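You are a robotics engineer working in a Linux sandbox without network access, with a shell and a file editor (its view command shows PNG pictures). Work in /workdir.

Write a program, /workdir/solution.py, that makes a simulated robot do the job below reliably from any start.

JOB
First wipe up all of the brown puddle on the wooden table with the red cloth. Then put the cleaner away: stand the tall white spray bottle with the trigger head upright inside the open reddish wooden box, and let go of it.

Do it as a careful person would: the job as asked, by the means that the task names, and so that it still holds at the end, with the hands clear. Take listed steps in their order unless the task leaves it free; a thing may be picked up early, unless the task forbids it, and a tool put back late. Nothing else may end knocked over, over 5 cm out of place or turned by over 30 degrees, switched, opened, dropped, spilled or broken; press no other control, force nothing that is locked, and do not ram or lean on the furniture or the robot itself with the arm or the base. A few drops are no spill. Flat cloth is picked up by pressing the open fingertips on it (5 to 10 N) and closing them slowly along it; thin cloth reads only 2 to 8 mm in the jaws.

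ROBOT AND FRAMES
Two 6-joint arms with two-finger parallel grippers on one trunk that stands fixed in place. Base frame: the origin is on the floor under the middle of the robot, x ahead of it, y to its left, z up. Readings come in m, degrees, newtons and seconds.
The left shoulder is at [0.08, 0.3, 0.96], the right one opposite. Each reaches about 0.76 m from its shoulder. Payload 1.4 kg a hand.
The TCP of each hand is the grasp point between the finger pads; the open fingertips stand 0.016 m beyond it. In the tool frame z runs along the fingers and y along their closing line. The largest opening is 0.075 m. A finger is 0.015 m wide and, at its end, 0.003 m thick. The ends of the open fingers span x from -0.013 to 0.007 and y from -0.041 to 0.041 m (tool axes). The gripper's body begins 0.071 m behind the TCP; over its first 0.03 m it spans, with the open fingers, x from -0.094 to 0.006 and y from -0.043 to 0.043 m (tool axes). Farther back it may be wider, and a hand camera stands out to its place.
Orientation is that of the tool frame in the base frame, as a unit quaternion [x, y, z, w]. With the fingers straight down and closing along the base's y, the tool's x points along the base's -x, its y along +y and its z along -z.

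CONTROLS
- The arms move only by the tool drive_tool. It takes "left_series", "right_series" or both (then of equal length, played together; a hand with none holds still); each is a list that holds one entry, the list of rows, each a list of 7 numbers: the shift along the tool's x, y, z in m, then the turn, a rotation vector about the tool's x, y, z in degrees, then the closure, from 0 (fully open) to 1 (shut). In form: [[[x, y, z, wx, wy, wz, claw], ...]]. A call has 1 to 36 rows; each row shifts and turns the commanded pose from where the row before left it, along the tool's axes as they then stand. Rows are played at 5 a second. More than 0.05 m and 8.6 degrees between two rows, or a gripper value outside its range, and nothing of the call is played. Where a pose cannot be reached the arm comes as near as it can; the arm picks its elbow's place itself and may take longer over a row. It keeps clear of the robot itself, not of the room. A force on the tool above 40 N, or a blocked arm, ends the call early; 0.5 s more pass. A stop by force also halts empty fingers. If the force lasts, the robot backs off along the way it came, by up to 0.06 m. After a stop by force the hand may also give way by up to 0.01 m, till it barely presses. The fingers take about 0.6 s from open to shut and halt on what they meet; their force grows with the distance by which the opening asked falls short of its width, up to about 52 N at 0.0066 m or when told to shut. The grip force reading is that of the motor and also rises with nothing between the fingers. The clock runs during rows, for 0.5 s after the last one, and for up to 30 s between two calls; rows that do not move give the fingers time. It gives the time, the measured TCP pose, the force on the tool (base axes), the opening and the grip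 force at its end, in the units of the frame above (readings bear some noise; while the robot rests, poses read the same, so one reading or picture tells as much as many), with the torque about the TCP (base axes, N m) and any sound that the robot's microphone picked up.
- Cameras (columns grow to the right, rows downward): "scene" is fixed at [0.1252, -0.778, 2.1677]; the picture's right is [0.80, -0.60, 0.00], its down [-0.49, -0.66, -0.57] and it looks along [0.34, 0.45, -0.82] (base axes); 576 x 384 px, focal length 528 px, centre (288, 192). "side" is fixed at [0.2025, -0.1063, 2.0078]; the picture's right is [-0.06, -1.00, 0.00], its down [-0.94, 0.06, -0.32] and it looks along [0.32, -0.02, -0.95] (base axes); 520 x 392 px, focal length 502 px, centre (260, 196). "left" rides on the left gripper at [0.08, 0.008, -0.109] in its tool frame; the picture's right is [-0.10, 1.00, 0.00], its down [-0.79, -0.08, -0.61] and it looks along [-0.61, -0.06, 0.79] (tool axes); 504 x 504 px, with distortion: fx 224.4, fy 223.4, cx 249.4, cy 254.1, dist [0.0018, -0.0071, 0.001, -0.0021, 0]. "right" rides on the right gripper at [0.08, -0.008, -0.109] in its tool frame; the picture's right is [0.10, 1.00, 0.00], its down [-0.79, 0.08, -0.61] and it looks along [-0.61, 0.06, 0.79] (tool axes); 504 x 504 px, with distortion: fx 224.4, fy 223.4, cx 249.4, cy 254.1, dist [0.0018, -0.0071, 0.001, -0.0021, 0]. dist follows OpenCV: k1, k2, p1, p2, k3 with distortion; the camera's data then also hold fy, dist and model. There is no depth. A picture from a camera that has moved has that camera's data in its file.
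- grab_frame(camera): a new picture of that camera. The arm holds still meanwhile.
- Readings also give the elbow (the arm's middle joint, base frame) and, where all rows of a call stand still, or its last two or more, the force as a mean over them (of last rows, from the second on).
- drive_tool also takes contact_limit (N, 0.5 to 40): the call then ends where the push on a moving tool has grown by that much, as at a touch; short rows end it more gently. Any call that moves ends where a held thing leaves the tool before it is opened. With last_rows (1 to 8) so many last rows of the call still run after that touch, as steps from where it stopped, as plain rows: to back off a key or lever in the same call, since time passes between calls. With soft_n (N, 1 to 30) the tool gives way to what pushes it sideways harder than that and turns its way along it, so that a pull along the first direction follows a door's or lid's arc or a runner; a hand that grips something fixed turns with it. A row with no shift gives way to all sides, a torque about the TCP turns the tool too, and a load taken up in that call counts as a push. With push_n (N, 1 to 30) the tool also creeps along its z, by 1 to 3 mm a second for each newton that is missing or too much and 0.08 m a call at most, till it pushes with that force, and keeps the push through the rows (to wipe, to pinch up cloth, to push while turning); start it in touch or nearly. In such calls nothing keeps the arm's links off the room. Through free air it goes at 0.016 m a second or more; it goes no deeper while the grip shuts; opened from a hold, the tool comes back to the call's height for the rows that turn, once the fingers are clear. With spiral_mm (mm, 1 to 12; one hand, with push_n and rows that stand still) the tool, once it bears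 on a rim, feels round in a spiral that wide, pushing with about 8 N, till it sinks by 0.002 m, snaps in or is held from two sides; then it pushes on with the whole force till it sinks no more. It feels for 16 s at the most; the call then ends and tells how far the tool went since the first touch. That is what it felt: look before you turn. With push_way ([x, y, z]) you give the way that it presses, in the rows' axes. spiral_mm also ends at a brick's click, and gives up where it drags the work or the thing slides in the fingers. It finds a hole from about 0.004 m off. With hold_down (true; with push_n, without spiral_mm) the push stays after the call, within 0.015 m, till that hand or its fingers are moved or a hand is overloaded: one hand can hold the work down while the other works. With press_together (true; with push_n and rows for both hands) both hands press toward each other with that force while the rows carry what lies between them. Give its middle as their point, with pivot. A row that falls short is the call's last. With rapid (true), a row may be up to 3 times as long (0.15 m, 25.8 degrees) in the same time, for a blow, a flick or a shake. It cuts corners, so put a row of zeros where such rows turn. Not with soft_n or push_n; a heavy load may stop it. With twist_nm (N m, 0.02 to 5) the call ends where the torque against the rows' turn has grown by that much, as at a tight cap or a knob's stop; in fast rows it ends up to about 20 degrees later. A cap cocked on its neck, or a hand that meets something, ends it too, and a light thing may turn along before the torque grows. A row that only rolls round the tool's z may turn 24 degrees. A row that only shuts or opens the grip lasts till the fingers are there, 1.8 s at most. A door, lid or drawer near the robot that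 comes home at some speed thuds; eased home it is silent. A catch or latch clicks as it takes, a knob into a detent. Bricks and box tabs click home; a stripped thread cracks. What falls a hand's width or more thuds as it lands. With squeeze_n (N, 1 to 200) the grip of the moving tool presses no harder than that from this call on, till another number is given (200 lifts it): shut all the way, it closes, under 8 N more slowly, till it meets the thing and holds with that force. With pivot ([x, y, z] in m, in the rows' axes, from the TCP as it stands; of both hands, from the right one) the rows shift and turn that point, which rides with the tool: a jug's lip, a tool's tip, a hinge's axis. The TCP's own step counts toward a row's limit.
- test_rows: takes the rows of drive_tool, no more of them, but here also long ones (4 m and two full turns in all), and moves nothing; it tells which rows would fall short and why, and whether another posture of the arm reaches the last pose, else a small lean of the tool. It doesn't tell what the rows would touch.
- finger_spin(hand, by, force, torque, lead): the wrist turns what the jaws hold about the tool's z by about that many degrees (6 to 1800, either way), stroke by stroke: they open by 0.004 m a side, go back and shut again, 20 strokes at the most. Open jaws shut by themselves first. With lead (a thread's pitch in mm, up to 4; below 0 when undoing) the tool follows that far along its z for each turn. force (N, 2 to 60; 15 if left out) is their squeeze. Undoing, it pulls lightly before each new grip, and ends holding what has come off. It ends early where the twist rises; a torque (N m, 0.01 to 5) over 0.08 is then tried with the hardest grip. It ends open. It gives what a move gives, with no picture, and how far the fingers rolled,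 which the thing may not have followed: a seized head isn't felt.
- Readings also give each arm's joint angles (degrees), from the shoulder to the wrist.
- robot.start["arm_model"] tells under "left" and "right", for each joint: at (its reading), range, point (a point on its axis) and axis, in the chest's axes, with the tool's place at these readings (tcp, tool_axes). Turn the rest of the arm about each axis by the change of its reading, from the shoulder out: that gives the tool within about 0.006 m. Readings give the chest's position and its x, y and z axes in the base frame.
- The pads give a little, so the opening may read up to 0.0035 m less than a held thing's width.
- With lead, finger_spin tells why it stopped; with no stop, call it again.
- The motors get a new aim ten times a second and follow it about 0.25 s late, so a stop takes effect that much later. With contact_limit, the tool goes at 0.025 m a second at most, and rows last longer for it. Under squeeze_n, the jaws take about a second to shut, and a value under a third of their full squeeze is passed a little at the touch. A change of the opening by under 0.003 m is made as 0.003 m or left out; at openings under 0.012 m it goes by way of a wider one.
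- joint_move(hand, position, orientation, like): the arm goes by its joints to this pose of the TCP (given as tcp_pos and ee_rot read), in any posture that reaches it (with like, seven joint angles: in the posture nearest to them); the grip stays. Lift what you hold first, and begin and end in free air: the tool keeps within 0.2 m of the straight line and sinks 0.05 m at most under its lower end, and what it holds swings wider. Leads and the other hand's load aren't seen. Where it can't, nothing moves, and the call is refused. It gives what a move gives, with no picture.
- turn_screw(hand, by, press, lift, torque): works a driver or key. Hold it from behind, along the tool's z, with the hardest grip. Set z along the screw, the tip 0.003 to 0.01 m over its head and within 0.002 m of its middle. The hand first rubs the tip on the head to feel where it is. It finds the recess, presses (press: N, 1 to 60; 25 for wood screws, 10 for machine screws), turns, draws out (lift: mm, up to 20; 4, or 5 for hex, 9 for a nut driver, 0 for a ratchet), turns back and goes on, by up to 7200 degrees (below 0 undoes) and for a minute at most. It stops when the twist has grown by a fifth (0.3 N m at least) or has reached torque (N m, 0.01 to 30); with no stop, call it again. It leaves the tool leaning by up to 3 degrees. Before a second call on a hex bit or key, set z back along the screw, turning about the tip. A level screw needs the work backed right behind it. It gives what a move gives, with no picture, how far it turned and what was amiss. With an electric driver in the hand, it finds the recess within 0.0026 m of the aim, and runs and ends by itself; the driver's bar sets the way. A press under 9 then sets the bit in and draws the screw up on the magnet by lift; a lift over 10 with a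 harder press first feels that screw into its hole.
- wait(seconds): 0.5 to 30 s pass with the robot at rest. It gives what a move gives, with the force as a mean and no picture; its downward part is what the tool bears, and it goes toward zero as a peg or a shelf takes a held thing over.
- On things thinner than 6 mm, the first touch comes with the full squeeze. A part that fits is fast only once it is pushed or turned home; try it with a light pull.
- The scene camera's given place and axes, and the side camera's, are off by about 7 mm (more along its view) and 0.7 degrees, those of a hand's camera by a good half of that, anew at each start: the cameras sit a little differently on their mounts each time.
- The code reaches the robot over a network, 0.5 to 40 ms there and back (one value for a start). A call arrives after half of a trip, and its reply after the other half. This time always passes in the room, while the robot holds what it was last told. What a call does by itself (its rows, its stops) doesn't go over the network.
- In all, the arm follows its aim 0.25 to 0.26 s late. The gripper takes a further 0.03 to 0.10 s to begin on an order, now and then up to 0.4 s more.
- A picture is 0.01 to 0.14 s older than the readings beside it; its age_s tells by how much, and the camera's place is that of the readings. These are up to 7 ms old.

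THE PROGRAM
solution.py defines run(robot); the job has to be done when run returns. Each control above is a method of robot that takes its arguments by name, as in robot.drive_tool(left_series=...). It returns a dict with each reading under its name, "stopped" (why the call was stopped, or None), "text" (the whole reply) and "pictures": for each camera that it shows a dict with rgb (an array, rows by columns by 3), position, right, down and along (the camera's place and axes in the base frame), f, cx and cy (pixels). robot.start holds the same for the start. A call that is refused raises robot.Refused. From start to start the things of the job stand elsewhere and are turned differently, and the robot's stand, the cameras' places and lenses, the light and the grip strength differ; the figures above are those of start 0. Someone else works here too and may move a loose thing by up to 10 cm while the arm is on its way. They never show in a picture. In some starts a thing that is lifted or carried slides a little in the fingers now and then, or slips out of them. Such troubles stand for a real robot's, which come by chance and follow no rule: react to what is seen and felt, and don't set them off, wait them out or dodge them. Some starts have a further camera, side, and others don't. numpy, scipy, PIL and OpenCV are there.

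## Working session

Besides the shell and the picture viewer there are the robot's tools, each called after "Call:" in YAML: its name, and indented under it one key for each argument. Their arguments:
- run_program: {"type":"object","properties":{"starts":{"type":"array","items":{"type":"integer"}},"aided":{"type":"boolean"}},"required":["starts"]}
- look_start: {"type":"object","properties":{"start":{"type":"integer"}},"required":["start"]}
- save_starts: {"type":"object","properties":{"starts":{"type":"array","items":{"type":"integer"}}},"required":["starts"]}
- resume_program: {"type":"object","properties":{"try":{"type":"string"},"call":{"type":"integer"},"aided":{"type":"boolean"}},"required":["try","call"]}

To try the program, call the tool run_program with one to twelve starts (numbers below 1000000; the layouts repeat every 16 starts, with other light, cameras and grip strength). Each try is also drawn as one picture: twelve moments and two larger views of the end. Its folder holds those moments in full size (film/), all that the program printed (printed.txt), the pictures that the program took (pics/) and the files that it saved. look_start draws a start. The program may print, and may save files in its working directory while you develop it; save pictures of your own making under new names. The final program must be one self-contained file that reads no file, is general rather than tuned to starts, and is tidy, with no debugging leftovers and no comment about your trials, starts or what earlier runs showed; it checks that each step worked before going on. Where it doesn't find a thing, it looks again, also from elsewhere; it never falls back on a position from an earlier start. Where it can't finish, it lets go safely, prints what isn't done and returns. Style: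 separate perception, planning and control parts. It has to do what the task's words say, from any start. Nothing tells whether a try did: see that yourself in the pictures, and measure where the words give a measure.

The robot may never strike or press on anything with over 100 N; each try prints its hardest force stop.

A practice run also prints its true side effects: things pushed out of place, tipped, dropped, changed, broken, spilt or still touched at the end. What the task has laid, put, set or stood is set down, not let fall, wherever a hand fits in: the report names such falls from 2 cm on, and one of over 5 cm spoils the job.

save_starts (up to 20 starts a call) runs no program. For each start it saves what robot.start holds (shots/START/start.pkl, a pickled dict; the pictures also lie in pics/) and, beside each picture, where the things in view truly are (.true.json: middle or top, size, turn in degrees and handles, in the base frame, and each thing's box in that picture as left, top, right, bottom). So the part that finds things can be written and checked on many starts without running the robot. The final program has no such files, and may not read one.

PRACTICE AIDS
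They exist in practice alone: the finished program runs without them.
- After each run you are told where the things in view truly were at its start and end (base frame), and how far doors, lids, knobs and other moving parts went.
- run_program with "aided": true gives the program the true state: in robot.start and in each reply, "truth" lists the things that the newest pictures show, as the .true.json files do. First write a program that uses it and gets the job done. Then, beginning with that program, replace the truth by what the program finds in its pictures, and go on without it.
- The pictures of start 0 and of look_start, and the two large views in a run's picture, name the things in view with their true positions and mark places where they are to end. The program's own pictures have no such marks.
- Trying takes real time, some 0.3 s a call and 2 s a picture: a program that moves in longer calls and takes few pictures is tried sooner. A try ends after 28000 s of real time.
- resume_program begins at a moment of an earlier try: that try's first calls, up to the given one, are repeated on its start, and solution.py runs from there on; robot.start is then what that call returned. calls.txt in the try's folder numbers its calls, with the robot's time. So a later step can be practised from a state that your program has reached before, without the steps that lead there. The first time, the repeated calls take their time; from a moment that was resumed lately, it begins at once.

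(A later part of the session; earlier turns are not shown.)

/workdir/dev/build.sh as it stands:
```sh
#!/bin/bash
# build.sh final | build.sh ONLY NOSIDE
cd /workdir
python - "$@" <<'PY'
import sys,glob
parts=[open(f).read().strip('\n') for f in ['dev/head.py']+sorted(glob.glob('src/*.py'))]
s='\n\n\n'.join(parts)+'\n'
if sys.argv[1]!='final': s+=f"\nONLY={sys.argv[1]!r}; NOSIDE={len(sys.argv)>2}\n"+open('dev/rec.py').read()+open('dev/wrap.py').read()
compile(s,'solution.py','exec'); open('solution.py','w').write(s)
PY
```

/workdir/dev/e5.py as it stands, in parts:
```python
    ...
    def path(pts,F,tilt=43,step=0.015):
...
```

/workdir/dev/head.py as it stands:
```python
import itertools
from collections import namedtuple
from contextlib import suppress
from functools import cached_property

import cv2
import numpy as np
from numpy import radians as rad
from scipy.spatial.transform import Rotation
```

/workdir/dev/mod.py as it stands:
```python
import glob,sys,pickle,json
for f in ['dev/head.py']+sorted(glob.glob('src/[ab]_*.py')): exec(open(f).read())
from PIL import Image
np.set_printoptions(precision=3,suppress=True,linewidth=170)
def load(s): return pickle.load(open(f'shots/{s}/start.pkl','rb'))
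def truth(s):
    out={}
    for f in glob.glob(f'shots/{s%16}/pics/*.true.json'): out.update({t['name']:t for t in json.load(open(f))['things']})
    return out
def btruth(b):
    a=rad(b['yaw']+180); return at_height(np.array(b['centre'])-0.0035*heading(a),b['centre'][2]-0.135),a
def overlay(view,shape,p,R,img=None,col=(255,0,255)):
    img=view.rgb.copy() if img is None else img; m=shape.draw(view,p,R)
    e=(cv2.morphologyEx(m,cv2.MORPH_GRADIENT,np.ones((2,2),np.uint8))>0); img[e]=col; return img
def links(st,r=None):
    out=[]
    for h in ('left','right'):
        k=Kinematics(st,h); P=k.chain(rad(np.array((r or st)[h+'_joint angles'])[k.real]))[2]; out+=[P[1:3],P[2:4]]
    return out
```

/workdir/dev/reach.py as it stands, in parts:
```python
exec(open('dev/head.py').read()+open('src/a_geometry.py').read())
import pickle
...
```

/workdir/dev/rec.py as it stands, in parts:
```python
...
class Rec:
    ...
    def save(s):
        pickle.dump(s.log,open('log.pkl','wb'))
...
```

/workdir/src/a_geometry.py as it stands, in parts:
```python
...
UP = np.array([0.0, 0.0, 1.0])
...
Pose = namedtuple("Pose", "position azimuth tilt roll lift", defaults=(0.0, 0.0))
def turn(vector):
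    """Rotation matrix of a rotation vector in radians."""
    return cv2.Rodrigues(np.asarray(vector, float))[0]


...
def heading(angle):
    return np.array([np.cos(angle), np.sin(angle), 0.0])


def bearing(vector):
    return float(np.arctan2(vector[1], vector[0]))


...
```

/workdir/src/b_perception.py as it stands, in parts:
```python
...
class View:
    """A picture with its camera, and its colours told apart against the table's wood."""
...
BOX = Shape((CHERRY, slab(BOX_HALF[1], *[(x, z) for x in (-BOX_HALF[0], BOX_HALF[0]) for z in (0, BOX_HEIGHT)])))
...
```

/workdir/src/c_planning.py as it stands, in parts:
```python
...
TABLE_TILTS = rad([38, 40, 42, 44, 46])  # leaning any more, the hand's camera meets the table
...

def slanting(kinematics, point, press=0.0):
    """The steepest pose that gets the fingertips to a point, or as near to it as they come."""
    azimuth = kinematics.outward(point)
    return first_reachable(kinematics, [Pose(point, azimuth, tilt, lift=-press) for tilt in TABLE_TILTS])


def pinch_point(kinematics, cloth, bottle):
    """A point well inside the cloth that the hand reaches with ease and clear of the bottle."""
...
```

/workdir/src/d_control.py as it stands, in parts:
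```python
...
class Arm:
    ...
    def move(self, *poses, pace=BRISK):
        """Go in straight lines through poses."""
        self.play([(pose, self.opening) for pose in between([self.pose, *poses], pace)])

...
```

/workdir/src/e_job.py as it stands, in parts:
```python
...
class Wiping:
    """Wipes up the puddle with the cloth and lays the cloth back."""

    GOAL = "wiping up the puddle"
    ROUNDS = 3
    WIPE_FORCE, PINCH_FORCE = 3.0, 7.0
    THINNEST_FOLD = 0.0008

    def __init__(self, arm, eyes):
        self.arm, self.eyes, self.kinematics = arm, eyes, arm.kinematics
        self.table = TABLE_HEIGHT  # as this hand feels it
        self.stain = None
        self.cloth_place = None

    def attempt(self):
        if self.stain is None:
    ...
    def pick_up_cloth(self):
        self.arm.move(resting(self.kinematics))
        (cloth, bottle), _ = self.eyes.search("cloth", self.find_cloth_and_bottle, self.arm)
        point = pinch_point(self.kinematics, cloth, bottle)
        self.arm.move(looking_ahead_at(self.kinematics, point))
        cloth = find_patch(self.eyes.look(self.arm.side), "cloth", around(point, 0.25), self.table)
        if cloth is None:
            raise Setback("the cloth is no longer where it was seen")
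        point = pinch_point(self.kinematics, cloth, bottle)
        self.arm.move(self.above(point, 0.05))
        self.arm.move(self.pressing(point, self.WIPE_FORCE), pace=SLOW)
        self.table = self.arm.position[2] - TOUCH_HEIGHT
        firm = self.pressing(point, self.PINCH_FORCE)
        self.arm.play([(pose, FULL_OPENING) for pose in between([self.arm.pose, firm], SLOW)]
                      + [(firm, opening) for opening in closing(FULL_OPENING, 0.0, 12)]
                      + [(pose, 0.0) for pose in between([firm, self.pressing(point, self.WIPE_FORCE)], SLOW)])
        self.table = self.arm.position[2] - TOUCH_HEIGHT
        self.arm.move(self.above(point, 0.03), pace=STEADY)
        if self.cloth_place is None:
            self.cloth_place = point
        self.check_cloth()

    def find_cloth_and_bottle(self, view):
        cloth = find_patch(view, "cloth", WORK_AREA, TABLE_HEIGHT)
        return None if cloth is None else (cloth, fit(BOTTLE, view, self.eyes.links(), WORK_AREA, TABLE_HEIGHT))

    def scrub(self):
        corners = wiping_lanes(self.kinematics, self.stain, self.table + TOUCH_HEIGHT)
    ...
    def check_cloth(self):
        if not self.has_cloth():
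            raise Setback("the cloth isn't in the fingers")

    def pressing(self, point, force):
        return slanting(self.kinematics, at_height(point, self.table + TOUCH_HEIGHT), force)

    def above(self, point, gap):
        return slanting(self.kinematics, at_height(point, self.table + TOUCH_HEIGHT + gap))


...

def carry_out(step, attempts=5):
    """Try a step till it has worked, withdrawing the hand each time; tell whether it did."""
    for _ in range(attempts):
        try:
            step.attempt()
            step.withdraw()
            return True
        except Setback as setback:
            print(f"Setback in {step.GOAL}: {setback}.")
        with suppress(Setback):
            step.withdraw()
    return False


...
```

Call:
resume_program:
  try: "020_start25"
  call: 9

```text
start 25: the program ran to its end; ended at 26 s after 8 calls; force stops 0; side effects: solvent cloth was laid on the spill, not wiped over it; picture: runs/029_start25/film.png
truly, at the start (base frame, m): solvent cloth middle [0.683, 0.058, 0.881], its own corners [[0.573, 0.129, 0.881], [0.574, -0.01, 0.881], [0.79, -0.008, 0.881], [0.789, 0.13, 0.881]], 100% lying open; spray bottle middle [0.527, -0.159, 1.015], turned -124.0 degrees; cherry box middle [0.669, -0.413, 0.915], turned -4.0 degrees; spray bottle trigger middle [0.548, -0.129, 1.105], turned to -0.0 degrees (shut 0.0, open 20.0)
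truly, at the end (base frame, m): solvent cloth middle [0.697, 0.074, 0.881], its own corners [[0.598, 0.161, 0.881], [0.581, 0.024, 0.881], [0.792, -0.008, 0.881], [0.812, 0.129, 0.881]], 100% lying open; spray bottle middle [0.527, -0.159, 1.015], turned -124.0 degrees; cherry box middle [0.669, -0.413, 0.915], turned -4.0 degrees; inflator hose middle [0.879, 0.069, 0.885]; spray bottle trigger middle [0.548, -0.129, 1.105], turned to -0.0 degrees (shut 0.0, open 20.0); inflator chuck middle [0.86, 0.37, 0.895], turned 90.0 degrees; inflator battery middle [1.02, 0.042, 0.925], turned -180.0 degrees; inflator pressure dial middle [0.998, 0.222, 0.965], turned to 0.0 degrees (shut 0.0, open 180.0); tire inflator middle [1.05, 0.105, 0.978], turned -180.0 degrees
truly, parts that move: spray bottle trigger turns from 0 (shut) to 20 (open) degrees: -0 at the start, -0 to -0 on the way, -0 at the end; inflator pressure dial turns from 0 (shut) to 180 (open) degrees: 0 at the start, 0 to 0 on the way, 0 at the end
 
#2 t=15.6 dl4 [0.629 0.066 0.954] az-22 ti42 Fz -3.4 w 0.075 0 
#3 t=17.6 dl7 [0.628 0.065 0.901] az-22 ti38 Fz 4.7 w 0.075 0 
#4 t=18.9 dl4 [0.627 0.065 0.899] az-23 ti37 Fz 5.3 w 0.0749 0 
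dq [ 0.058  2.858  2.239  3.351  0.302 -0.497] [-0.18, 0.02, 0.01] [0.627 0.065 0.899]
#5 look left
#6 t=23.6 dl14 [0.625 0.062 0.897] az-24 ti37 Fz 5.2 w 0.0 35 
dq [-0.142  3.358  0.739  4.251  0.702 -0.397] [-0.04, 0.01, -0.02] [0.625 0.062 0.897]
#7 look left
#8 t=25.6 dl6 [0.628 0.064 0.922] az-23 ti39 Fz -2.5 w 0.0 35
```

```bash
cd /workdir && sed -i 's/^ROLL=0; /ROLL=5; /' solution.py
```

```text
(no output)
```

Call:
resume_program:
  try: "020_start25"
  call: 9

```text
start 25: the program ran to its end; ended at 29 s after 8 calls; force stops 0; side effects: solvent cloth is still touched; solvent cloth was laid on the spill, not wiped over it; picture: runs/030_start25/film.png
truly, at the start (base frame, m): solvent cloth middle [0.683, 0.058, 0.881], its own corners [[0.573, 0.129, 0.881], [0.574, -0.01, 0.881], [0.79, -0.008, 0.881], [0.789, 0.13, 0.881]], 100% lying open; spray bottle middle [0.527, -0.159, 1.015], turned -124.0 degrees; cherry box middle [0.669, -0.413, 0.915], turned -4.0 degrees; spray bottle trigger middle [0.548, -0.129, 1.105], turned to -0.0 degrees (shut 0.0, open 20.0)
truly, at the end (base frame, m): solvent cloth middle [0.687, 0.063, 0.889], its own corners [[0.572, 0.116, 0.889], [0.588, 0.026, 0.881], [0.79, -0.005, 0.881], [0.786, 0.134, 0.881]], 86% lying open; spray bottle middle [0.527, -0.159, 1.015], turned -124.0 degrees; cherry box middle [0.669, -0.413, 0.915], turned -4.0 degrees; inflator hose middle [0.879, 0.069, 0.885]; spray bottle trigger middle [0.548, -0.129, 1.105], turned to -0.0 degrees (shut 0.0, open 20.0); inflator chuck middle [0.86, 0.37, 0.895], turned 90.0 degrees; inflator battery middle [1.02, 0.042, 0.925], turned -180.0 degrees; inflator pressure dial middle [0.998, 0.222, 0.965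], turned to 0.0 degrees (shut 0.0, open 180.0); tire inflator middle [1.05, 0.105, 0.978], turned -180.0 degrees
truly, parts that move: spray bottle trigger turns from 0 (shut) to 20 (open) degrees: -0 at the start, -0 to -0 on the way, -0 at the end; inflator pressure dial turns from 0 (shut) to 180 (open) degrees: 0 at the start, 0 to 0 on the way, 0 at the end
=15.2 dl4 [0.629 0.067 0.955] az-22 ti42 Fz -2.9 w 0.075 0 
#3 t=17.1 dl7 [0.626 0.066 0.902] az-22 ti37 Fz 5.0 w 0.075 0 
#4 t=18.4 dl4 [0.626 0.066 0.901] az-23 ti37 Fz 7.3 w 0.0749 0 
dq [ 0.059  3.316  1.462  3.575  0.212 -0.187] [-0.17, 0.09, -0.02] [0.626 0.066 0.901]
#5 look left
#6 t=27.0 dl14 [0.625 0.063 0.898] az-24 ti37 Fz 6.5 w 0.0018 49 
dq [-0.141  2.916  1.462  3.675  0.512 -0.087] [-0.06, 0.02, 0.01] [0.625 0.063 0.898]
#7 look left
#8 t=28.8 dl6 [0.628 0.063 0.923] az-23 ti39 Fz -2.3 w 0.0018 49
```

```bash
cd /workdir && sed -i 's/^ROLL=5; /ROLL=-5; /' solution.py
```

```text
(no output)
```

Call:
resume_program:
  try: "020_start25"
  call: 9

```text
start 25: the program ran to its end; ended at 39 s after 8 calls; force stops 0; side effects: solvent cloth is still touched; solvent cloth was laid on the spill, not wiped over it; picture: runs/031_start25/film.png
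truly, at the start (base frame, m): solvent cloth middle [0.683, 0.058, 0.881], its own corners [[0.573, 0.129, 0.881], [0.574, -0.01, 0.881], [0.79, -0.008, 0.881], [0.789, 0.13, 0.881]], 100% lying open; spray bottle middle [0.527, -0.159, 1.015], turned -124.0 degrees; cherry box middle [0.669, -0.413, 0.915], turned -4.0 degrees; spray bottle trigger middle [0.548, -0.129, 1.105], turned to -0.0 degrees (shut 0.0, open 20.0)
truly, at the end (base frame, m): solvent cloth middle [0.682, 0.054, 0.894], its own corners [[0.569, 0.095, 0.891], [0.596, 0.022, 0.881], [0.788, -0.006, 0.881], [0.765, 0.129, 0.881]], 68% lying open; spray bottle middle [0.527, -0.159, 1.015], turned -124.0 degrees; cherry box middle [0.669, -0.413, 0.915], turned -4.0 degrees; inflator hose middle [0.879, 0.069, 0.885]; spray bottle trigger middle [0.548, -0.129, 1.105], turned to -0.0 degrees (shut 0.0, open 20.0); inflator chuck middle [0.86, 0.37, 0.895], turned 90.0 degrees; inflator battery middle [1.02, 0.042, 0.925], turned -180.0 degrees; inflator pressure dial middle [0.998, 0.222, 0.965], turned to 0.0 degrees (shut 0.0, open 180.0); tire inflator middle [1.05, 0.105, 0.978], turned -180.0 degrees
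truly, parts that move: spray bottle trigger turns from 0 (shut) to 20 (open) degrees: -0 at the start, -0 to -0 on the way, -0 at the end; inflator pressure dial turns from 0 (shut) to 180 (open) degrees: 0 at the start, 0 to 0 on the way, 0 at the end
=15.2 dl4 [0.628 0.065 0.953] az-22 ti42 Fz -2.7 w 0.075 0 
#3 t=17.1 dl7 [0.624 0.065 0.899] az-23 ti37 Fz 0.8 w 0.075 0 
#4 t=18.4 dl4 [0.626 0.064 0.898] az-23 ti37 Fz 9.1 w 0.075 0 
dq [-0.142  3.453  1.05   4.053  0.291 -0.308] [-0.07, 0.08, -0.02] [0.626 0.064 0.898]
#5 look left
#6 t=36.8 dl14 [0.627 0.064 0.898] az-23 ti37 Fz 7.5 w 0.0021 49 
dq [-0.142  2.653  2.65   3.153  0.391 -0.208] [-0.06, -0.04, 0.01] [0.627 0.064 0.898]
#7 look left
#8 t=38.5 dl6 [0.628 0.064 0.918] az-23 ti39 Fz -1.2 w 0.0021 49
```

```bash
cd /workdir && cat > dev/ed.py <<'E'
def sub(f,a,b):
    f='/workdir/src/'+f; s=open(f).read(); assert s.count(a)==1,(f,a,s.count(a)); open(f,'w').write(s.replace(a,b))
def cut(f,a,b,new):
    f='/workdir/src/'+f; s=open(f).read(); i=s.index(a); j=s.index(b,i) if b else len(s); open(f,'w').write(s[:i]+new+s[j:])
G,P,L,C,J='a_geometry.py','b_perception.py','c_planning.py','d_control.py','e_job.py'
E
python - <<'E'
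exec(open('/workdir/dev/ed.py').read())
sub(L,"def slanting(kinematics, point, press=0.0):","def slanting(kinematics, point, roll, press):")
sub(L,"[Pose(point, azimuth, tilt, lift=-press) for tilt in TABLE_TILTS]","[Pose(point, azimuth, tilt, roll, -press) for tilt in TABLE_TILTS]")
sub(J,"""    THINNEST_FOLD = 0.0008
""","""    PINCH_ROLLS = rad([0, -5, 5])  # tried in turn, so that both fingertips come to bear on the cloth
    THINNEST_FOLD = 0.0008
    TRAIL = 0.05  # of the dragged cloth behind the fingers
""")
sub(J,"""        self.stain = None
        self.cloth_place = None
""","""        self.rolls = itertools.cycle(self.PINCH_ROLLS)
        self.stain = self.cloth_place = self.roll = None
""")
sub(J,"""        point = pinch_point(self.kinematics, cloth, bottle)
        self.arm.move(self.above(point, 0.05))
""","""        if self.cloth_place is None:
            beyond = cloth + self.TRAIL * heading(bearing(cloth.mean(0) - self.stain.mean(0)))
            self.cloth_place = pinch_point(self.kinematics, beyond, bottle)
        self.pinch(pinch_point(self.kinematics, cloth, bottle))

    def pinch(self, point):
        self.roll = next(self.rolls)
        self.arm.move(self.above(point, 0.05))
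""")
sub(J,"""        if self.cloth_place is None:
            self.cloth_place = point
        self.check_cloth()""","        self.check_cloth()")
sub(J,"TOUCH_HEIGHT), force)","TOUCH_HEIGHT), self.roll, force)")
sub(J,"TOUCH_HEIGHT + gap))","TOUCH_HEIGHT + gap), self.roll, 0.0)")
sub(J,"attempts=5","attempts=8")
E
dev/build.sh all noside
```

```text
(no output)
```

Call:
run_program:
  starts: [32,33,34,35,36,37,38,39,40,41,42,43]
  aided: true

```text
start 32: the program ran to its end; ended at 244 s after 182 calls; force stops 0; side effects: none; picture: runs/032_start32/film.png
truly, at the start (base frame, m): solvent cloth middle [0.683, 0.008, 0.881], its own corners [[0.573, 0.079, 0.881], [0.574, -0.06, 0.881], [0.79, -0.058, 0.881], [0.789, 0.08, 0.881]], 100% lying open; spray bottle middle [0.527, -0.082, 1.015], turned -26.0 degrees; cherry box middle [0.596, -0.454, 0.915], turned -89.0 degrees; spray bottle trigger middle [0.494, -0.066, 1.105], turned to -0.0 degrees (shut 0.0, open 20.0)
truly, at the end (base frame, m): solvent cloth middle [0.654, 0.039, 0.888], its own corners [[0.604, 0.023, 0.883], [0.636, 0.084, 0.886], [0.645, 0.127, 0.884], [0.674, 0.002, 0.881]], 29% lying open; spray bottle middle [0.59, -0.455, 1.025], turned -68.0 degrees; cherry box middle [0.596, -0.454, 0.915], turned -89.0 degrees; spray bottle trigger middle [0.576, -0.421, 1.115], turned to -0.0 degrees (shut 0.0, open 20.0)
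truly, parts that move: spray bottle trigger turns from 0 (shut) to 20 (open) degrees: -0 at the start, -0 to -0 on the way, -0 at the end; inflator pressure dial turns from 0 (shut) to 180 (open) degrees: 0 at the start, 0 to 0 on the way, 0 at the end
Setback in standing the bottle in the box: the bottle doesn't come to stand on the box's floor.
The job is done.

start 33: the program ran to its end; ended at 155 s after 82 calls; force stops 0; side effects: none; picture: runs/032_start33/film.png
truly, at the start (base frame, m): solvent cloth middle [0.683, 0.258, 0.881], its own corners [[0.573, 0.329, 0.881], [0.574, 0.19, 0.881], [0.79, 0.192, 0.881], [0.789, 0.33, 0.881]], 100% lying open; spray bottle middle [0.668, 0.03, 1.015], turned 25.0 degrees; cherry box middle [0.752, -0.25, 0.915], turned 168.0 degrees; spray bottle trigger middle [0.635, 0.014, 1.105], turned to -0.0 degrees (shut 0.0, open 20.0)
truly, at the end (base frame, m): solvent cloth middle [0.684, 0.217, 0.888], its own corners [[0.611, 0.258, 0.888], [0.66, 0.263, 0.893], [0.733, 0.234, 0.881], [0.772, 0.258, 0.881]], 39% lying open; spray bottle middle [0.759, -0.255, 1.025], turned -1.0 degrees; cherry box middle [0.752, -0.25, 0.915], turned 168.0 degrees; spray bottle trigger middle [0.722, -0.254, 1.115], turned to -0.0 degrees (shut 0.0, open 20.0)
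truly, parts that move: spray bottle trigger turns from 0 (shut) to 20 (open) degrees: -0 at the start, -0 to -0 on the way, -0 at the end; inflator pressure dial turns from 0 (shut) to 180 (open) degrees: 0 at the start, 0 to 0 on the way, 0 at the end; inflator switch turns from 0 (shut) to 50 (open) degrees: -0 at the start, -0 to -0 on the way, -0 at the end
The job is done.

start 34: the program ran to its end; ended at 157 s after 84 calls; force stops 0; side effects: none; picture: runs/032_start34/film.png
truly, at the start (base frame, m): solvent cloth middle [0.683, 0.008, 0.881], its own corners [[0.573, 0.079, 0.881], [0.574, -0.06, 0.881], [0.79, -0.058, 0.881], [0.789, 0.08, 0.881]], 100% lying open; spray bottle middle [0.559, -0.228, 1.015], turned 114.0 degrees; cherry box middle [0.712, -0.525, 0.915], turned 40.0 degrees; spray bottle trigger middle [0.574, -0.262, 1.105], turned to -0.0 degrees (shut 0.0, open 20.0)
truly, at the end (base frame, m): solvent cloth middle [0.644, 0.053, 0.888], its own corners [[0.569, 0.037, 0.881], [0.604, 0.066, 0.885], [0.652, 0.147, 0.886], [0.672, 0.038, 0.881]], 37% lying open; spray bottle middle [0.71, -0.532, 1.025], turned 98.0 degrees; cherry box middle [0.712, -0.525, 0.915], turned 40.0 degrees
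truly, parts that move: spray bottle trigger turns from 0 (shut) to 20 (open) degrees: -0 at the start, -0 to -0 on the way, -0 at the end; inflator pressure dial turns from 0 (shut) to 180 (open) degrees: 0 at the start, 0 to 0 on the way, 0 at the end
The job is done.

start 35: the program ran to its end; ended at 159 s after 83 calls; force stops 0; side effects: none; picture: runs/032_start35/film.png
truly, at the start (base frame, m): solvent cloth middle [0.683, 0.258, 0.881], its own corners [[0.573, 0.329, 0.881], [0.574, 0.19, 0.881], [0.79, 0.192, 0.881], [0.789, 0.33, 0.881]], 100% lying open; spray bottle middle [0.622, 0.054, 1.015], turned 44.0 degrees; cherry box middle [0.751, -0.255, 0.915], turned 172.0 degrees
truly, at the end (base frame, m): solvent cloth middle [0.668, 0.246, 0.889], its own corners [[0.61, 0.293, 0.885], [0.631, 0.244, 0.881], [0.682, 0.273, 0.883], [0.671, 0.308, 0.885]], 33% lying open; spray bottle middle [0.742, -0.244, 1.025], turned 18.0 degrees; cherry box middle [0.751, -0.255, 0.915], turned 172.0 degrees; spray bottle trigger middle [0.707, -0.255, 1.115], turned to -0.0 degrees (shut 0.0, open 20.0)
truly, parts that move: inflator pressure dial turns from 0 (shut) to 180 (open) degrees: 0 at the start, 0 to 0 on the way, 0 at the end; inflator switch turns from 0 (shut) to 50 (open) degrees: -0 at the start, -0 to -0 on the way, -0 at the end; spray bottle trigger turns from 0 (shut) to 20 (open) degrees: -0 at the start, -0 to -0 on the way, -0 at the end
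The job is done.

start 36: the program ran to its end; ended at 173 s after 85 calls; force stops 0; side effects: none; picture: runs/032_start36/film.png
truly, at the start (base frame, m): solvent cloth middle [0.683, 0.008, 0.881], its own corners [[0.573, 0.079, 0.881], [0.574, -0.06, 0.881], [0.79, -0.058, 0.881], [0.789, 0.08, 0.881]], 100% lying open; spray bottle middle [0.645, -0.165, 1.015], turned 74.0 degrees; cherry box middle [0.681, -0.532, 0.915], turned -54.0 degrees; spray bottle trigger middle [0.635, -0.201, 1.105], turned to -0.0 degrees (shut 0.0, open 20.0)
truly, at the end (base frame, m): solvent cloth middle [0.629, 0.045, 0.887], its own corners [[0.571, 0.038, 0.881], [0.628, 0.002, 0.881], [0.704, 0.131, 0.881], [0.569, 0.111, 0.881]], 53% lying open; spray bottle middle [0.679, -0.538, 1.025], turned 23.0 degrees; cherry box middle [0.681, -0.532, 0.915], turned -54.0 degrees; spray bottle trigger middle [0.646, -0.553, 1.115], turned to -0.0 degrees (shut 0.0, open 20.0)
truly, parts that move: spray bottle trigger turns from 0 (shut) to 20 (open) degrees: -0 at the start, -0 to -0 on the way, -0 at the end; inflator pressure dial turns from 0 (shut) to 180 (open) degrees: 0 at the start, 0 to 0 on the way, 0 at the end
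The job is done.

start 37: the program ran to its end; ended at 156 s after 83 calls; force stops 0; side effects: none; picture: runs/032_start37/film.png
truly, at the start (base frame, m): solvent cloth middle [0.683, 0.058, 0.881], its own corners [[0.573, 0.129, 0.881], [0.574, -0.01, 0.881], [0.79, -0.008, 0.881], [0.789, 0.13, 0.881]], 100% lying open; spray bottle middle [0.558, -0.113, 1.015], turned -43.0 degrees; cherry box middle [0.717, -0.392, 0.915], turned -103.0 degrees; spray bottle trigger middle [0.532, -0.088, 1.105], turned to -0.0 degrees (shut 0.0, open 20.0)
truly, at the end (base frame, m): solvent cloth middle [0.647, 0.07, 0.89], its own corners [[0.59, 0.064, 0.884], [0.633, 0.054, 0.881], [0.707, 0.133, 0.881], [0.62, 0.15, 0.882]], 37% lying open; spray bottle middle [0.724, -0.388, 1.025], turned -68.0 degrees; cherry box middle [0.717, -0.392, 0.915], turned -103.0 degrees; spray bottle trigger middle [0.711, -0.354, 1.115], turned to -0.0 degrees (shut 0.0, open 20.0)
truly, parts that move: spray bottle trigger turns from 0 (shut) to 20 (open) degrees: -0 at the start, -0 to -0 on the way, -0 at the end; inflator pressure dial turns from 0 (shut) to 180 (open) degrees: 0 at the start, 0 to 0 on the way, 0 at the end
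The job is done.

start 38: the program ran to its end; ended at 152 s after 81 calls; force stops 0; side effects: none; picture: runs/032_start38/film.png
truly, at the start (base frame, m): solvent cloth middle [0.683, 0.058, 0.881], its own corners [[0.573, 0.129, 0.881], [0.574, -0.01, 0.881], [0.79, -0.008, 0.881], [0.789, 0.13, 0.881]], 100% lying open; spray bottle middle [0.698, -0.168, 1.015], turned 21.0 degrees; cherry box middle [0.622, -0.399, 0.915], turned -27.0 degrees; spray bottle trigger middle [0.663, -0.181, 1.105], turned to -0.0 degrees (shut 0.0, open 20.0)
truly, at the end (base frame, m): solvent cloth middle [0.659, 0.079, 0.889], its own corners [[0.588, 0.055, 0.886], [0.617, 0.107, 0.885], [0.711, 0.081, 0.881], [0.668, 0.155, 0.881]], 37% lying open; spray bottle middle [0.615, -0.405, 1.025], turned 27.0 degrees; cherry box middle [0.622, -0.399, 0.915], turned -27.0 degrees; spray bottle trigger middle [0.582, -0.422, 1.115], turned to -0.0 degrees (shut 0.0, open 20.0)
truly, parts that move: spray bottle trigger turns from 0 (shut) to 20 (open) degrees: -0 at the start, -0 to -0 on the way, -0 at the end; inflator pressure dial turns from 0 (shut) to 180 (open) degrees: 0 at the start, 0 to 0 on the way, 0 at the end; inflator switch turns from 0 (shut) to 50 (open) degrees: -0 at the start, -0 to -0 on the way, -0 at the end
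The job is done.

start 39: the program ran to its end; ended at 281 s after 205 calls; force stops 0; side effects: none; picture: runs/032_start39/film.png
truly, at the start (base frame, m): solvent cloth middle [0.683, 0.058, 0.881], its own corners [[0.573, 0.129, 0.881], [0.574, -0.01, 0.881], [0.79, -0.008, 0.881], [0.789, 0.13, 0.881]], 100% lying open; spray bottle middle [0.626, -0.153, 1.015], turned 7.0 degrees; cherry box middle [0.728, -0.373, 0.915], turned 106.0 degrees; spray bottle trigger middle [0.589, -0.158, 1.105], turned to -0.0 degrees (shut 0.0, open 20.0)
truly, at the end (base frame, m): solvent cloth middle [0.659, 0.095, 0.887], its own corners [[0.593, 0.073, 0.882], [0.619, 0.129, 0.885], [0.727, 0.17, 0.881], [0.666, 0.163, 0.881]], 41% lying open; spray bottle middle [0.73, -0.364, 1.025], turned -1.0 degrees; cherry box middle [0.724, -0.361, 0.915], turned 104.0 degrees; spray bottle trigger middle [0.694, -0.363, 1.115], turned to -0.0 degrees (shut 0.0, open 20.0)
truly, parts that move: spray bottle trigger turns from 0 (shut) to 20 (open) degrees: -0 at the start, -0 to -0 on the way, -0 at the end; inflator pressure dial turns from 0 (shut) to 180 (open) degrees: 0 at the start, 0 to 0 on the way, 0 at the end
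Setback in standing the bottle in the box: the bottle doesn't come to stand on the box's floor.
The job is done.

start 40: the program ran to its end; ended at 166 s after 80 calls; force stops 0; side effects: none; picture: runs/032_start40/film.png
truly, at the start (base frame, m): solvent cloth middle [0.683, 0.058, 0.881], its own corners [[0.573, 0.129, 0.881], [0.574, -0.01, 0.881], [0.79, -0.008, 0.881], [0.789, 0.13, 0.881]], 100% lying open; spray bottle middle [0.757, -0.224, 1.015], turned 136.0 degrees; cherry box middle [0.747, -0.459, 0.915], turned 127.0 degrees; spray bottle trigger middle [0.783, -0.249, 1.105], turned to -0.0 degrees (shut 0.0, open 20.0)
truly, at the end (base frame, m): solvent cloth middle [0.642, 0.064, 0.89], its own corners [[0.582, 0.042, 0.887], [0.63, 0.026, 0.881], [0.711, 0.108, 0.881], [0.606, 0.143, 0.882]], 43% lying open; spray bottle middle [0.756, -0.46, 1.025], turned 175.0 degrees; cherry box middle [0.747, -0.459, 0.915], turned 127.0 degrees
truly, parts that move: spray bottle trigger turns from 0 (shut) to 20 (open) degrees: -0 at the start, -0 to -0 on the way, -0 at the end; inflator pressure dial turns from 0 (shut) to 180 (open) degrees: 0 at the start, 0 to 0 on the way, 0 at the end
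The job is done.

start 41: the program ran to its end; ended at 158 s after 82 calls; force stops 0; side effects: none; picture: runs/032_start41/film.png
truly, at the start (base frame, m): solvent cloth middle [0.683, 0.058, 0.881], its own corners [[0.573, 0.129, 0.881], [0.574, -0.01, 0.881], [0.79, -0.008, 0.881], [0.789, 0.13, 0.881]], 100% lying open; spray bottle middle [0.527, -0.159, 1.015], turned -124.0 degrees; cherry box middle [0.669, -0.413, 0.915], turned -4.0 degrees; spray bottle trigger middle [0.548, -0.129, 1.105], turned to -0.0 degrees (shut 0.0, open 20.0)
truly, at the end (base frame, m): solvent cloth middle [0.629, 0.067, 0.886], its own corners [[0.551, 0.055, 0.888], [0.599, 0.056, 0.881], [0.679, 0.149, 0.881], [0.658, 0.105, 0.881]], 46% lying open; spray bottle middle [0.685, -0.418, 1.025], turned -132.0 degrees; cherry box middle [0.669, -0.413, 0.915], turned -4.0 degrees; spray bottle trigger middle [0.709, -0.391, 1.115], turned to -0.0 degrees (shut 0.0, open 20.0)
truly, parts that move: spray bottle trigger turns from 0 (shut) to 20 (open) degrees: -0 at the start, -0 to -0 on the way, -0 at the end; inflator pressure dial turns from 0 (shut) to 180 (open) degrees: 0 at the start, 0 to 0 on the way, 0 at the end
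The job is done.

start 42: the program ran to its end; ended at 152 s after 85 calls; force stops 0; side effects: none; picture: runs/032_start42/film.png
truly, at the start (base frame, m): solvent cloth middle [0.683, 0.058, 0.881], its own corners [[0.573, 0.129, 0.881], [0.574, -0.01, 0.881], [0.79, -0.008, 0.881], [0.789, 0.13, 0.881]], 100% lying open; spray bottle middle [0.535, -0.099, 1.015], turned 169.0 degrees; cherry box middle [0.749, -0.402, 0.915], turned 68.0 degrees; spray bottle trigger middle [0.571, -0.107, 1.105], turned to -0.0 degrees (shut 0.0, open 20.0)
truly, at the end (base frame, m): solvent cloth middle [0.641, 0.053, 0.888], its own corners [[0.578, 0.053, 0.881], [0.63, 0.094, 0.881], [0.617, 0.027, 0.881], [0.715, 0.093, 0.897]], 29% lying open; spray bottle middle [0.744, -0.389, 1.025], turned 152.0 degrees; cherry box middle [0.749, -0.402, 0.915], turned 68.0 degrees
truly, parts that move: spray bottle trigger turns from 0 (shut) to 20 (open) degrees: -0 at the start, -0 to -0 on the way, -0 at the end; inflator pressure dial turns from 0 (shut) to 180 (open) degrees: 0 at the start, 0 to 0 on the way, 0 at the end; inflator switch turns from 0 (shut) to 50 (open) degrees: -0 at the start, -0 to -0 on the way, -0 at the end
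The job is done.

start 43: the program ran to its end; ended at 163 s after 84 calls; force stops 0; side effects: none; picture: runs/032_start43/film.png
truly, at the start (base frame, m): solvent cloth middle [0.683, 0.058, 0.881], its own corners [[0.573, 0.129, 0.881], [0.574, -0.01, 0.881], [0.79, -0.008, 0.881], [0.789, 0.13, 0.881]], 100% lying open; spray bottle middle [0.636, -0.116, 1.015], turned -51.0 degrees; cherry box middle [0.609, -0.44, 0.915], turned 29.0 degrees; spray bottle trigger middle [0.613, -0.088, 1.105], turned to -0.0 degrees (shut 0.0, open 20.0)
truly, at the end (base frame, m): solvent cloth middle [0.645, 0.07, 0.889], its own corners [[0.597, 0.041, 0.884], [0.624, 0.037, 0.883], [0.714, 0.122, 0.881], [0.607, 0.153, 0.882]], 43% lying open; spray bottle middle [0.609, -0.437, 1.025], turned -75.0 degrees; cherry box middle [0.609, -0.44, 0.915], turned 29.0 degrees; spray bottle trigger middle [0.599, -0.402, 1.115], turned to -0.0 degrees (shut 0.0, open 20.0)
truly, parts that move: spray bottle trigger turns from 0 (shut) to 20 (open) degrees: -0 at the start, -0 to -0 on the way, -0 at the end; inflator pressure dial turns from 0 (shut) to 180 (open) degrees: 0 at the start, 0 to 0 on the way, 0 at the end; inflator switch turns from 0 (shut) to 50 (open) degrees: -0 at the start, -0 to -0 on the way, -0 at the end
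The job is done.
```

```bash
cd /workdir && python dev/carry.py 032 | cut -c1-700; for s in 32 39; do echo == $s; sed -n '/choose_approach/,$p' runs/032_start$s/dbg.txt | grep -v " jr0" | sed 's/|solv[^|]*//' | head -48 | tail -42 | cut -c1-170; done
```

```text
032_start32 
   grip#41 w0.031 h1.072 (d#124 h0.0 t1 w0.031) (d#125 h0.0 t1 w0.031) (d#126 h0.0 t0 w0.0502) top15.2 maxtilt4 
   grip#138 w0.0307 h1.071 (d#175 h1.1 t2 w0.0304) (d#176 h1.1 t1 w0.0307) (d#178 h1.0 t0 w0.0496) top15.2 maxtilt3
032_start33 
   grip#41 w0.0298 h1.073 (d#75 h1.0 t0 w0.0298) (d#76 h1.0 t0 w0.0298) (d#78 h1.0 t0 w0.0749) top13.9 maxtilt4
032_start34 
   grip#41 w0.0304 h1.064 [#68 h14.5 slid8 F54 w0.03 t2] (d#77 h1.0 t0 w0.03) (d#78 h1.0 t0 w0.03) (d#80 h1.0 t0 w0.0498) top14.8 maxtilt3
032_start35 
   grip#41 w0.0301 h1.045 (d#76 h1.1 t2 w0.0298) (d#77 h1.1 t1 w0.0298) (d#79 h1.0 t0 w0.0749) top13.0 maxtilt4
032_start36 
   grip#41 w0.0311 h1.073 [#54 h0.1 slid37 F0 w0.0333 t4] [#56 h1.1 slid43 F58 w0.0329 t8] (d#78 h1.2 t7 w0.0322) (d#79 h1.1 t6 w0.0322) (d#81 h1.1 t6 w0.0322) (d#82 h1.0 t0 w0.0503) top11.2 maxtilt8
032_start37 
   grip#41 w0.0308 h1.099 [#70 h14.0 slid15 F52 w0.0308 t2] [#71 h14.9 slid25 F52 w0.0308 t2] [#72 h14.2 slid10 F53 w0.0308 t2] (d#76 h1.1 t2 w0.0308) (d#77 h1.0 t2 w0.0308) (d#79 h1.0 t0 w0.0496) top15.3 maxtilt3
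032_start38 
   grip#41 w0.0315 h1.053 (d#74 h1.0 t1 w0.0301) (d#75 h1.1 t1 w0.0301) (d#77 h1.0 t0 w0.075) top14.8 maxtilt5
032_start39 
   grip#41 w0.0301 h1.085 [#54 h0.0 slid80 F55 w0.0238 t1] (d#74 h1.2 t4 w0.0238) (d#75 h1.1 t2 w0.0239) [#77 h1.1 slid77 F54 w0.0238 t2] (d#92 h1.3 t5 w0.0238) (d#93 h1.1 t2 w0.0239) [#95 h1.1 slid77 F54 w0.0239 t2] (d#110 h1.2 t5 w0.0238) (d#111 h1.1 t2 w0.0239) [#113 h1.1 slid77 F54 w0.0238 t2] (d#128 h1.3 t5 w0.0238) (d#129 h1.1 t2 w0.0239) [#131 h1.1 slid78 F54 w0.0238 t2] [#145 h6.3 slid78 F54 w0.0238 t2] [#146 h6.2 slid83 F54 w0.0239 t2] (d#152 h0.2 t3 w0.0238) (d#153 h0.0 t1 w0.0238) (d#154 h0.0 t0 w0.0746) top7.9 maxtilt5 
   grip#166 w0.03 h1.085 [#176 h0.1 slid17 F54 w0.0328 t3] (d#198 h1.0 t1 w0.0325) (d#199 h1.0 t1 w0.0324) (d#201 h1.0 t0 w0.075) top13.5 maxtilt5
032_start40 
   grip#41 w0.0319 h1.081 (d#73 h1.1 t2 w0.0317) (d#74 h1.0 t1 w0.0317) (d#76 h1.0 t0 w0.0748) top13.1 maxtilt3
032_start41 
   grip#41 w0.0353 h1.072 (d#75 h1.0 t1 w0.0347) (d#76 h1.0 t1 w0.0347) (d#78 h1.0 t0 w0.0749) top15.2 maxtilt3
032_start42 
   grip#41 w0.0308 h1.071 (d#78 h1.1 t3 w0.0297) (d#79 h1.1 t3 w0.0297) (d#81 h1.0 t0 w0.0747) top15.2 maxtilt5
032_start43 
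   grip#41 w0.032 h1.093 (d#77 h1.1 t1 w0.032) (d#78 h1.0 t1 w0.032) (d#80 h1.0 t0 w0.0503) top15.3 maxtilt4
== 32
#37 look right |spra [0.527, -0.082, 1.015] y-26.0 t0 |cher [0.596, -0.454, 0.915] y-89.0 t0
    find_collar [ 0.521 -0.09   1.098] yaw 153 m 0.89 [-0.012 -0.018]
#38 t=103.3 dr6 [ 0.498 -0.132  1.071] az63 ti90 Fz -0.5 w 0.0499 0 |spra [0.527, -0.082, 1.015] y-26.0 t0 
#39 look right |spra [0.527, -0.082, 1.015] y-26.0 t0 |cher [0.596, -0.454, 0.915] y-89.0 t0
    find_collar [ 0.523 -0.089  1.099] yaw 153 m 0.88 [-0.011 -0.025]
#40 t=105.4 dr7 [ 0.523 -0.086  1.072] az63 ti90 Fz -1.0 w 0.0499 0 |spra [0.527, -0.082, 1.015] y-26.0 t0 
#41 t=108.1 dr8 [ 0.523 -0.086  1.072] az63 ti90 Fz 1.0 w 0.031 52 |spra [0.527, -0.082, 1.015] y-26.0 t0 
#42 look scene |spra [0.527, -0.082, 1.015] y-26.0 t0 |cher [0.596, -0.454, 0.915] y-89.0 t0
    fit bottle None
#43 look scene |spra [0.527, -0.082, 1.015] y-26.0 t0 |cher [0.596, -0.454, 0.915] y-89.0 t0
    fit box [ 0.596 -0.454  0.88 ] yaw -88 m 0.94 [0. 0.]
    choose_spot (array([ 0.589, -0.459,  0.893]), 23, 'room 0.038')
#77 look scene |spra [0.596, -0.453, 1.167] y-66.0 t2 |cher [0.596, -0.454, 0.915] y-89.0 t0
    fit box [ 0.486 -0.58   0.88 ] yaw 150 m 0.45 [0. 0.]
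    choose_spot (array([ 0.479, -0.585,  0.893]), -9, 'room 0.054')
#86 look scene |spra [0.489, -0.588, 1.155] y-98.0 t3 |cher [0.596, -0.454, 0.915] y-89.0 t0
    fit box [ 0.592 -0.454  0.88 ] yaw -90 m 0.30 [0. 0.]
    choose_spot (array([ 0.585, -0.459,  0.893]), 23, 'room 0.038')
#95 look scene |spra [0.591, -0.457, 1.166] y-67.0 t2 |cher [0.596, -0.454, 0.915] y-89.0 t0
    fit box [ 0.491 -0.58   0.88 ] yaw 150 m 0.41 [0. 0.]
    choose_spot (array([ 0.484, -0.585,  0.893]), -9, 'room 0.054')
#104 look scene |spra [0.496, -0.588, 1.156] y-98.0 t3 |cher [0.596, -0.454, 0.915] y-89.0 t0
    fit box [ 0.592 -0.454  0.88 ] yaw -90 m 0.27 [0. 0.]
#124 t=175.1 dr24 [ 0.524 -0.086  1.074] az63 ti90 Fz -0.9 w 0.031 52 |spra [0.527, -0.081, 1.015] y-27.0 t1 
#125 t=176.4 dr4 [ 0.524 -0.086  1.072] az63 ti90 Fz 2.1 w 0.031 52 |spra [0.526, -0.081, 1.015] y-26.0 t1 
#126 t=180.0 dr10 [ 0.524 -0.086  1.072] az63 ti90 Fz -0.6 w 0.0502 0 |spra [0.525, -0.082, 1.015] y-26.0 t0 
#127 t=183.6 dr15 [ 0.472 -0.19   1.071] az63 ti90 Fz 1.3 w 0.0502 0 |spra [0.525, -0.082, 1.015] y-26.0 t0 
#128 t=186.5 dr12 [ 0.308 -0.298  1.018] az1 ti20 Fz -4.1 w 0.0502 0 |spra [0.525, -0.082, 1.015] y-26.0 t0 
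#129 look scene |spra [0.525, -0.082, 1.015] y-26.0 t0 |cher [0.596, -0.454, 0.915] y-89.0 t0
    fit bottle [ 0.53  -0.084  0.88 ] yaw 155 m 0.71 [0. 0.]
    fit box [ 0.594 -0.452  0.88 ] yaw -88 m 0.94 [0. 0.]
    choose_approach ('psi', 40, 'noz', 90, 0.05)
#130 t=188.5 dr4 [ 0.308 -0.298  1.019] az1 ti20 Fz -3.3 w 0.0502 0 |spra [0.525, -0.082, 1.015] y-26.0 t0 
#131 t=191.4 dr12 [ 0.454 -0.241  1.099] az64 ti90 Fz 2.0 w 0.0502 0 |spra [0.525, -0.082, 1.015] y-26.0 t0 
#132 look right |spra [0.525, -0.082, 1.015] y-26.0 t0 |cher [0.596, -0.454, 0.915] y-89.0 t0
    find_collar [ 0.523 -0.083  1.097] yaw 154 m 0.85 [0.008 0.018]
#133 t=193.5 dr6 [ 0.479 -0.17   1.071] az64 ti90 Fz -0.4 w 0.0502 0 |spra [0.525, -0.082, 1.015] y-26.0 t0 
#134 look right |spra [0.525, -0.082, 1.015] y-26.0 t0 |cher [0.596, -0.454, 0.915] y-89.0 t0
    find_collar [ 0.52  -0.089  1.097] yaw 154 m 0.89 [-0.009 -0.007]
#135 t=195.4 dr6 [ 0.497 -0.131  1.07 ] az65 ti90 Fz -0.5 w 0.0502 0 |spra [0.525, -0.082, 1.015] y-26.0 t0 
#136 look right |spra [0.525, -0.082, 1.015] y-26.0 t0 |cher [0.596, -0.454, 0.915] y-89.0 t0
    find_collar [ 0.521 -0.09   1.098] yaw 154 m 0.90 [-0.015 -0.028]
== 39
#37 look right |spra [0.626, -0.153, 1.015] y7.0 t0 |cher [0.728, -0.373, 0.915] y106.0 t0
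    find_collar [ 0.61  -0.156  1.113] yaw -173 m 0.87 [-0.053 -0.074]
#38 t=106.4 dr6 [ 0.562 -0.162  1.083] az7 ti89 Fz -0.6 w 0.075 0 |spra [0.626, -0.153, 1.015] y7.0 t0 
#39 look right |spra [0.626, -0.153, 1.015] y7.0 t0 |cher [0.728, -0.373, 0.915] y106.0 t0
    find_collar [ 0.612 -0.156  1.111] yaw -173 m 0.86 [-0.051 -0.072]
#40 t=108.4 dr7 [ 0.614 -0.154  1.087] az7 ti91 Fz -0.8 w 0.075 0 |spra [0.626, -0.153, 1.015] y7.0 t0 
#41 t=111.2 dr8 [ 0.615 -0.154  1.085] az7 ti90 Fz 0.2 w 0.0301 53 |spra [0.626, -0.153, 1.015] y7.0 t0 
#42 look scene |spra [0.626, -0.153, 1.015] y7.0 t0 |cher [0.728, -0.373, 0.915] y106.0 t0
    fit bottle [ 0.612 -0.136  0.88 ] yaw -171 m 0.90 [0. 0.]
#43 look scene |spra [0.626, -0.153, 1.015] y7.0 t0 |cher [0.728, -0.373, 0.915] y106.0 t0
    fit box [ 0.718 -0.362  0.88 ] yaw -74 m 0.95 [0. 0.]
    choose_spot (array([ 0.718, -0.382,  0.905]), -7, 'room 0.054')
#73 look scene |spra [0.698, -0.373, 1.093] y-6.0 t5 |cher [0.728, -0.373, 0.915] y106.0 t0
    fit box [ 0.717 -0.362  0.88 ] yaw -75 m 0.77 [0. 0.]
#74 t=139.7 dr22 [ 0.72  -0.381  1.173] az-7 ti102 Fz 7.2 w 0.0238 54 |spra [0.734, -0.378, 1.027] y-6.0 t4 
#75 t=141.1 dr4 [ 0.723 -0.383  1.172] az-7 ti90 Fz -6.3 w 0.0239 55 |spra [0.723, -0.377, 1.026] y-6.0 t2 
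#76 look scene |spra [0.723, -0.377, 1.026] y-6.0 t2 |cher [0.728, -0.373, 0.915] y106.0 t0
    fit bottle [ 0.718 -0.37   0.893] yaw 173 m 0.57 [0. 0.]
    choose_spot (array([ 0.717, -0.374,  0.905]), -6, 'room 0.055')
#91 look scene |spra [0.705, -0.374, 1.072] y-6.0 t4 |cher [0.728, -0.373, 0.915] y106.0 t0
    fit box [ 0.717 -0.362  0.88 ] yaw -75 m 0.75 [0. 0.]
#92 t=157.6 dr22 [ 0.72  -0.377  1.173] az-7 ti102 Fz 5.7 w 0.0238 54 |spra [0.736, -0.376, 1.028] y-6.0 t5 
#93 t=158.9 dr4 [ 0.722 -0.376  1.172] az-7 ti91 Fz -4.1 w 0.0239 54 |spra [0.723, -0.374, 1.026] y-6.0 t2 
#94 look scene |spra [0.723, -0.374, 1.026] y-6.0 t2 |cher [0.728, -0.373, 0.915] y106.0 t0
    fit bottle [ 0.718 -0.367  0.893] yaw 172 m 0.59 [0. 0.]
    choose_spot (array([ 0.716, -0.369,  0.905]), -6, 'room 0.055')
#109 look scene |spra [0.709, -0.368, 1.073] y-6.0 t3 |cher [0.728, -0.373, 0.915] y106.0 t0
    fit box [ 0.717 -0.362  0.88 ] yaw -75 m 0.75 [0. 0.]
#110 t=175.3 dr22 [ 0.717 -0.373  1.173] az-6 ti102 Fz 5.3 w 0.0238 54 |spra [0.733, -0.37, 1.027] y-5.0 t5 
#111 t=176.6 dr4 [ 0.72  -0.371  1.172] az-6 ti91 Fz -6.8 w 0.0239 54 |spra [0.721, -0.369, 1.026] y-5.0 t2 
#112 look scene |spra [0.721, -0.369, 1.026] y-5.0 t2 |cher [0.728, -0.373, 0.915] y106.0 t0
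    fit bottle [ 0.715 -0.361  0.893] yaw 174 m 0.58 [0. 0.]
    choose_spot (array([ 0.718, -0.37 ,  0.905]), -6, 'room 0.055')
#127 look scene |spra [0.709, -0.366, 1.07] y-5.0 t3 |cher [0.728, -0.373, 0.915] y106.0 t0
    fit box [ 0.717 -0.362  0.88 ] yaw -75 m 0.75 [0. 0.]
#128 t=193.2 dr22 [ 0.721 -0.37   1.174] az-6 ti102 Fz 0.9 w 0.0238 54 |spra [0.737, -0.37, 1.028] y-5.0 t5 
#129 t=194.5 dr4 [ 0.724 -0.372  1.172] az-6 ti90 Fz -6.3 w 0.0239 54 |spra [0.725, -0.368, 1.026] y-5.0 t2 
#130 look scene |spra [0.725, -0.368, 1.026] y-5.0 t2 |cher [0.728, -0.373, 0.915] y106.0 t0
    fit bottle [ 0.718 -0.36   0.893] yaw 174 m 0.58 [0. 0.]
#152 t=216.4 dr24 [ 0.615 -0.157  1.168] az7 ti103 Fz 2.5 w 0.0238 54 |spra [0.627, -0.151, 1.017] y9.0 t3 
#153 t=217.7 dr4 [ 0.618 -0.155  1.169] az8 ti91 Fz -5.1 w 0.0238 54 |spra [0.62, -0.153, 1.015] y9.0 t1 
#154 t=220.5 dr10 [ 0.616 -0.156  1.157] az8 ti88 Fz -1.4 w 0.0746 0 |spra [0.62, -0.151, 1.015] y9.0 t0 
```

```bash
cd /workdir && cat > /tmp/q.py <<'E'
import sys; sys.path.insert(0,'dev')
from mod import *
log=pickle.load(open('runs/032_start32/log.pkl','rb'))
ims=[]
for i in (43,77):
    v=View(log[i][2]['pictures']['scene']); im=overlay(v,BOX,np.array([0.596,-0.454,0.88]),turn(rad(-88)*UP))
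    if i==77: im=overlay(v,BOX,np.array([0.486,-0.58,0.88]),turn(rad(150)*UP),im,(0,255,0))
    c=v.colours; ims.append(np.vstack([im,np.uint8(255*np.dstack([c['box'],c['wood'],c['grey']]))]))
Image.fromarray(np.hstack(ims)).save('v/z.png')
E
python /tmp/q.py; grep -E "^#(5[0-8]) " runs/032_start36/dbg.txt | cut -c1-130; grep -E "^#(5[1-6]|17[4-8]) " runs/032_start39/dbg.txt | cut -c1-130
```

```text
#50 t=137.9 jr0 [ 0.637 -0.166  1.078] az-12 ti90 Fz -8.6 w 0.0307 57 |spra [0.645, -0.166, 1.015] y74.0 t1 
#51 t=138.6 jr0 [ 0.638 -0.165  1.078] az-12 ti89 Fz -10.0 w 0.0307 56 |spra [0.645, -0.166, 1.016] y74.0 t2 
#52 t=139.4 jr0 [ 0.638 -0.166  1.082] az-12 ti88 Fz -9.9 w 0.0307 55 |spra [0.644, -0.166, 1.019] y74.0 t3 
#53 t=140.1 jr0 [ 0.639 -0.165  1.091] az-12 ti88 Fz -11.3 w 0.0307 56 |spra [0.646, -0.166, 1.028] y74.0 t4 
#54 t=140.9 jr0 [ 0.64  -0.166  1.111] az-12 ti88 Fz -10.2 w 0.0333 0 |spra [0.649, -0.164, 1.016] y68.0 t4 
#55 t=141.6 jr0 [ 0.639 -0.166  1.113] az-12 ti88 Fz -12.7 w 0.0326 59 |spra [0.645, -0.167, 1.017] y64.0 t6 
#56 t=142.4 jr0 [ 0.641 -0.166  1.127] az-12 ti88 Fz -10.8 w 0.0329 58 |spra [0.647, -0.163, 1.026] y59.0 t8 
#57 t=143.2 jr0 [ 0.641 -0.166  1.137] az-12 ti88 Fz -11.7 w 0.0326 58 |spra [0.647, -0.163, 1.036] y59.0 t8 
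#58 t=143.9 jr0 [ 0.641 -0.165  1.151] az-12 ti88 Fz -10.9 w 0.0326 59 |spra [0.648, -0.162, 1.05] y59.0 t8 
#51 t=118.0 jr0 [ 0.618 -0.155  1.092] az7 ti88 Fz -11.7 w 0.0301 52 |spra [0.625, -0.154, 1.017] y7.0 t2 
#52 t=118.8 jr0 [ 0.618 -0.155  1.096] az7 ti88 Fz -12.4 w 0.0301 53 |spra [0.625, -0.154, 1.02] y7.0 t3 
#53 t=119.5 jr0 [ 0.62  -0.154  1.104] az7 ti88 Fz -11.5 w 0.0301 53 |spra [0.626, -0.153, 1.028] y7.0 t4 
#54 t=120.8 jr0 [ 0.616 -0.155  1.165] az7 ti94 Fz -5.7 w 0.0238 55 |spra [0.619, -0.151, 1.015] y9.0 t1 
#55 t=121.5 jr0 [ 0.616 -0.155  1.166] az8 ti93 Fz -9.2 w 0.0238 54 |spra [0.615, -0.152, 1.016] y9.0 t2 
#56 t=122.3 jr0 [ 0.615 -0.155  1.167] az8 ti91 Fz -11.6 w 0.0238 54 |spra [0.61, -0.154, 1.017] y9.0 t3 
#174 t=245.6 jr0 [ 0.61  -0.154  1.089] az7 ti91 Fz -5.3 w 0.03 53 |spra [0.621, -0.152, 1.015] y9.0 t0 
#175 t=246.4 jr0 [ 0.61  -0.153  1.091] az7 ti90 Fz -10.1 w 0.03 53 |spra [0.62, -0.152, 1.016] y9.0 t1 
#176 t=247.6 jr0 [ 0.613 -0.152  1.103] az8 ti91 Fz -9.2 w 0.0328 54 |spra [0.624, -0.155, 1.016] y10.0 t3 
#177 t=248.4 jr0 [ 0.613 -0.151  1.104] az8 ti89 Fz -11.3 w 0.0327 54 |spra [0.622, -0.155, 1.016] y9.0 t4 
#178 t=249.1 jr0 [ 0.613 -0.152  1.106] az8 ti88 Fz -12.2 w 0.0327 54 |spra [0.62, -0.156, 1.017] y9.0 t5 
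```

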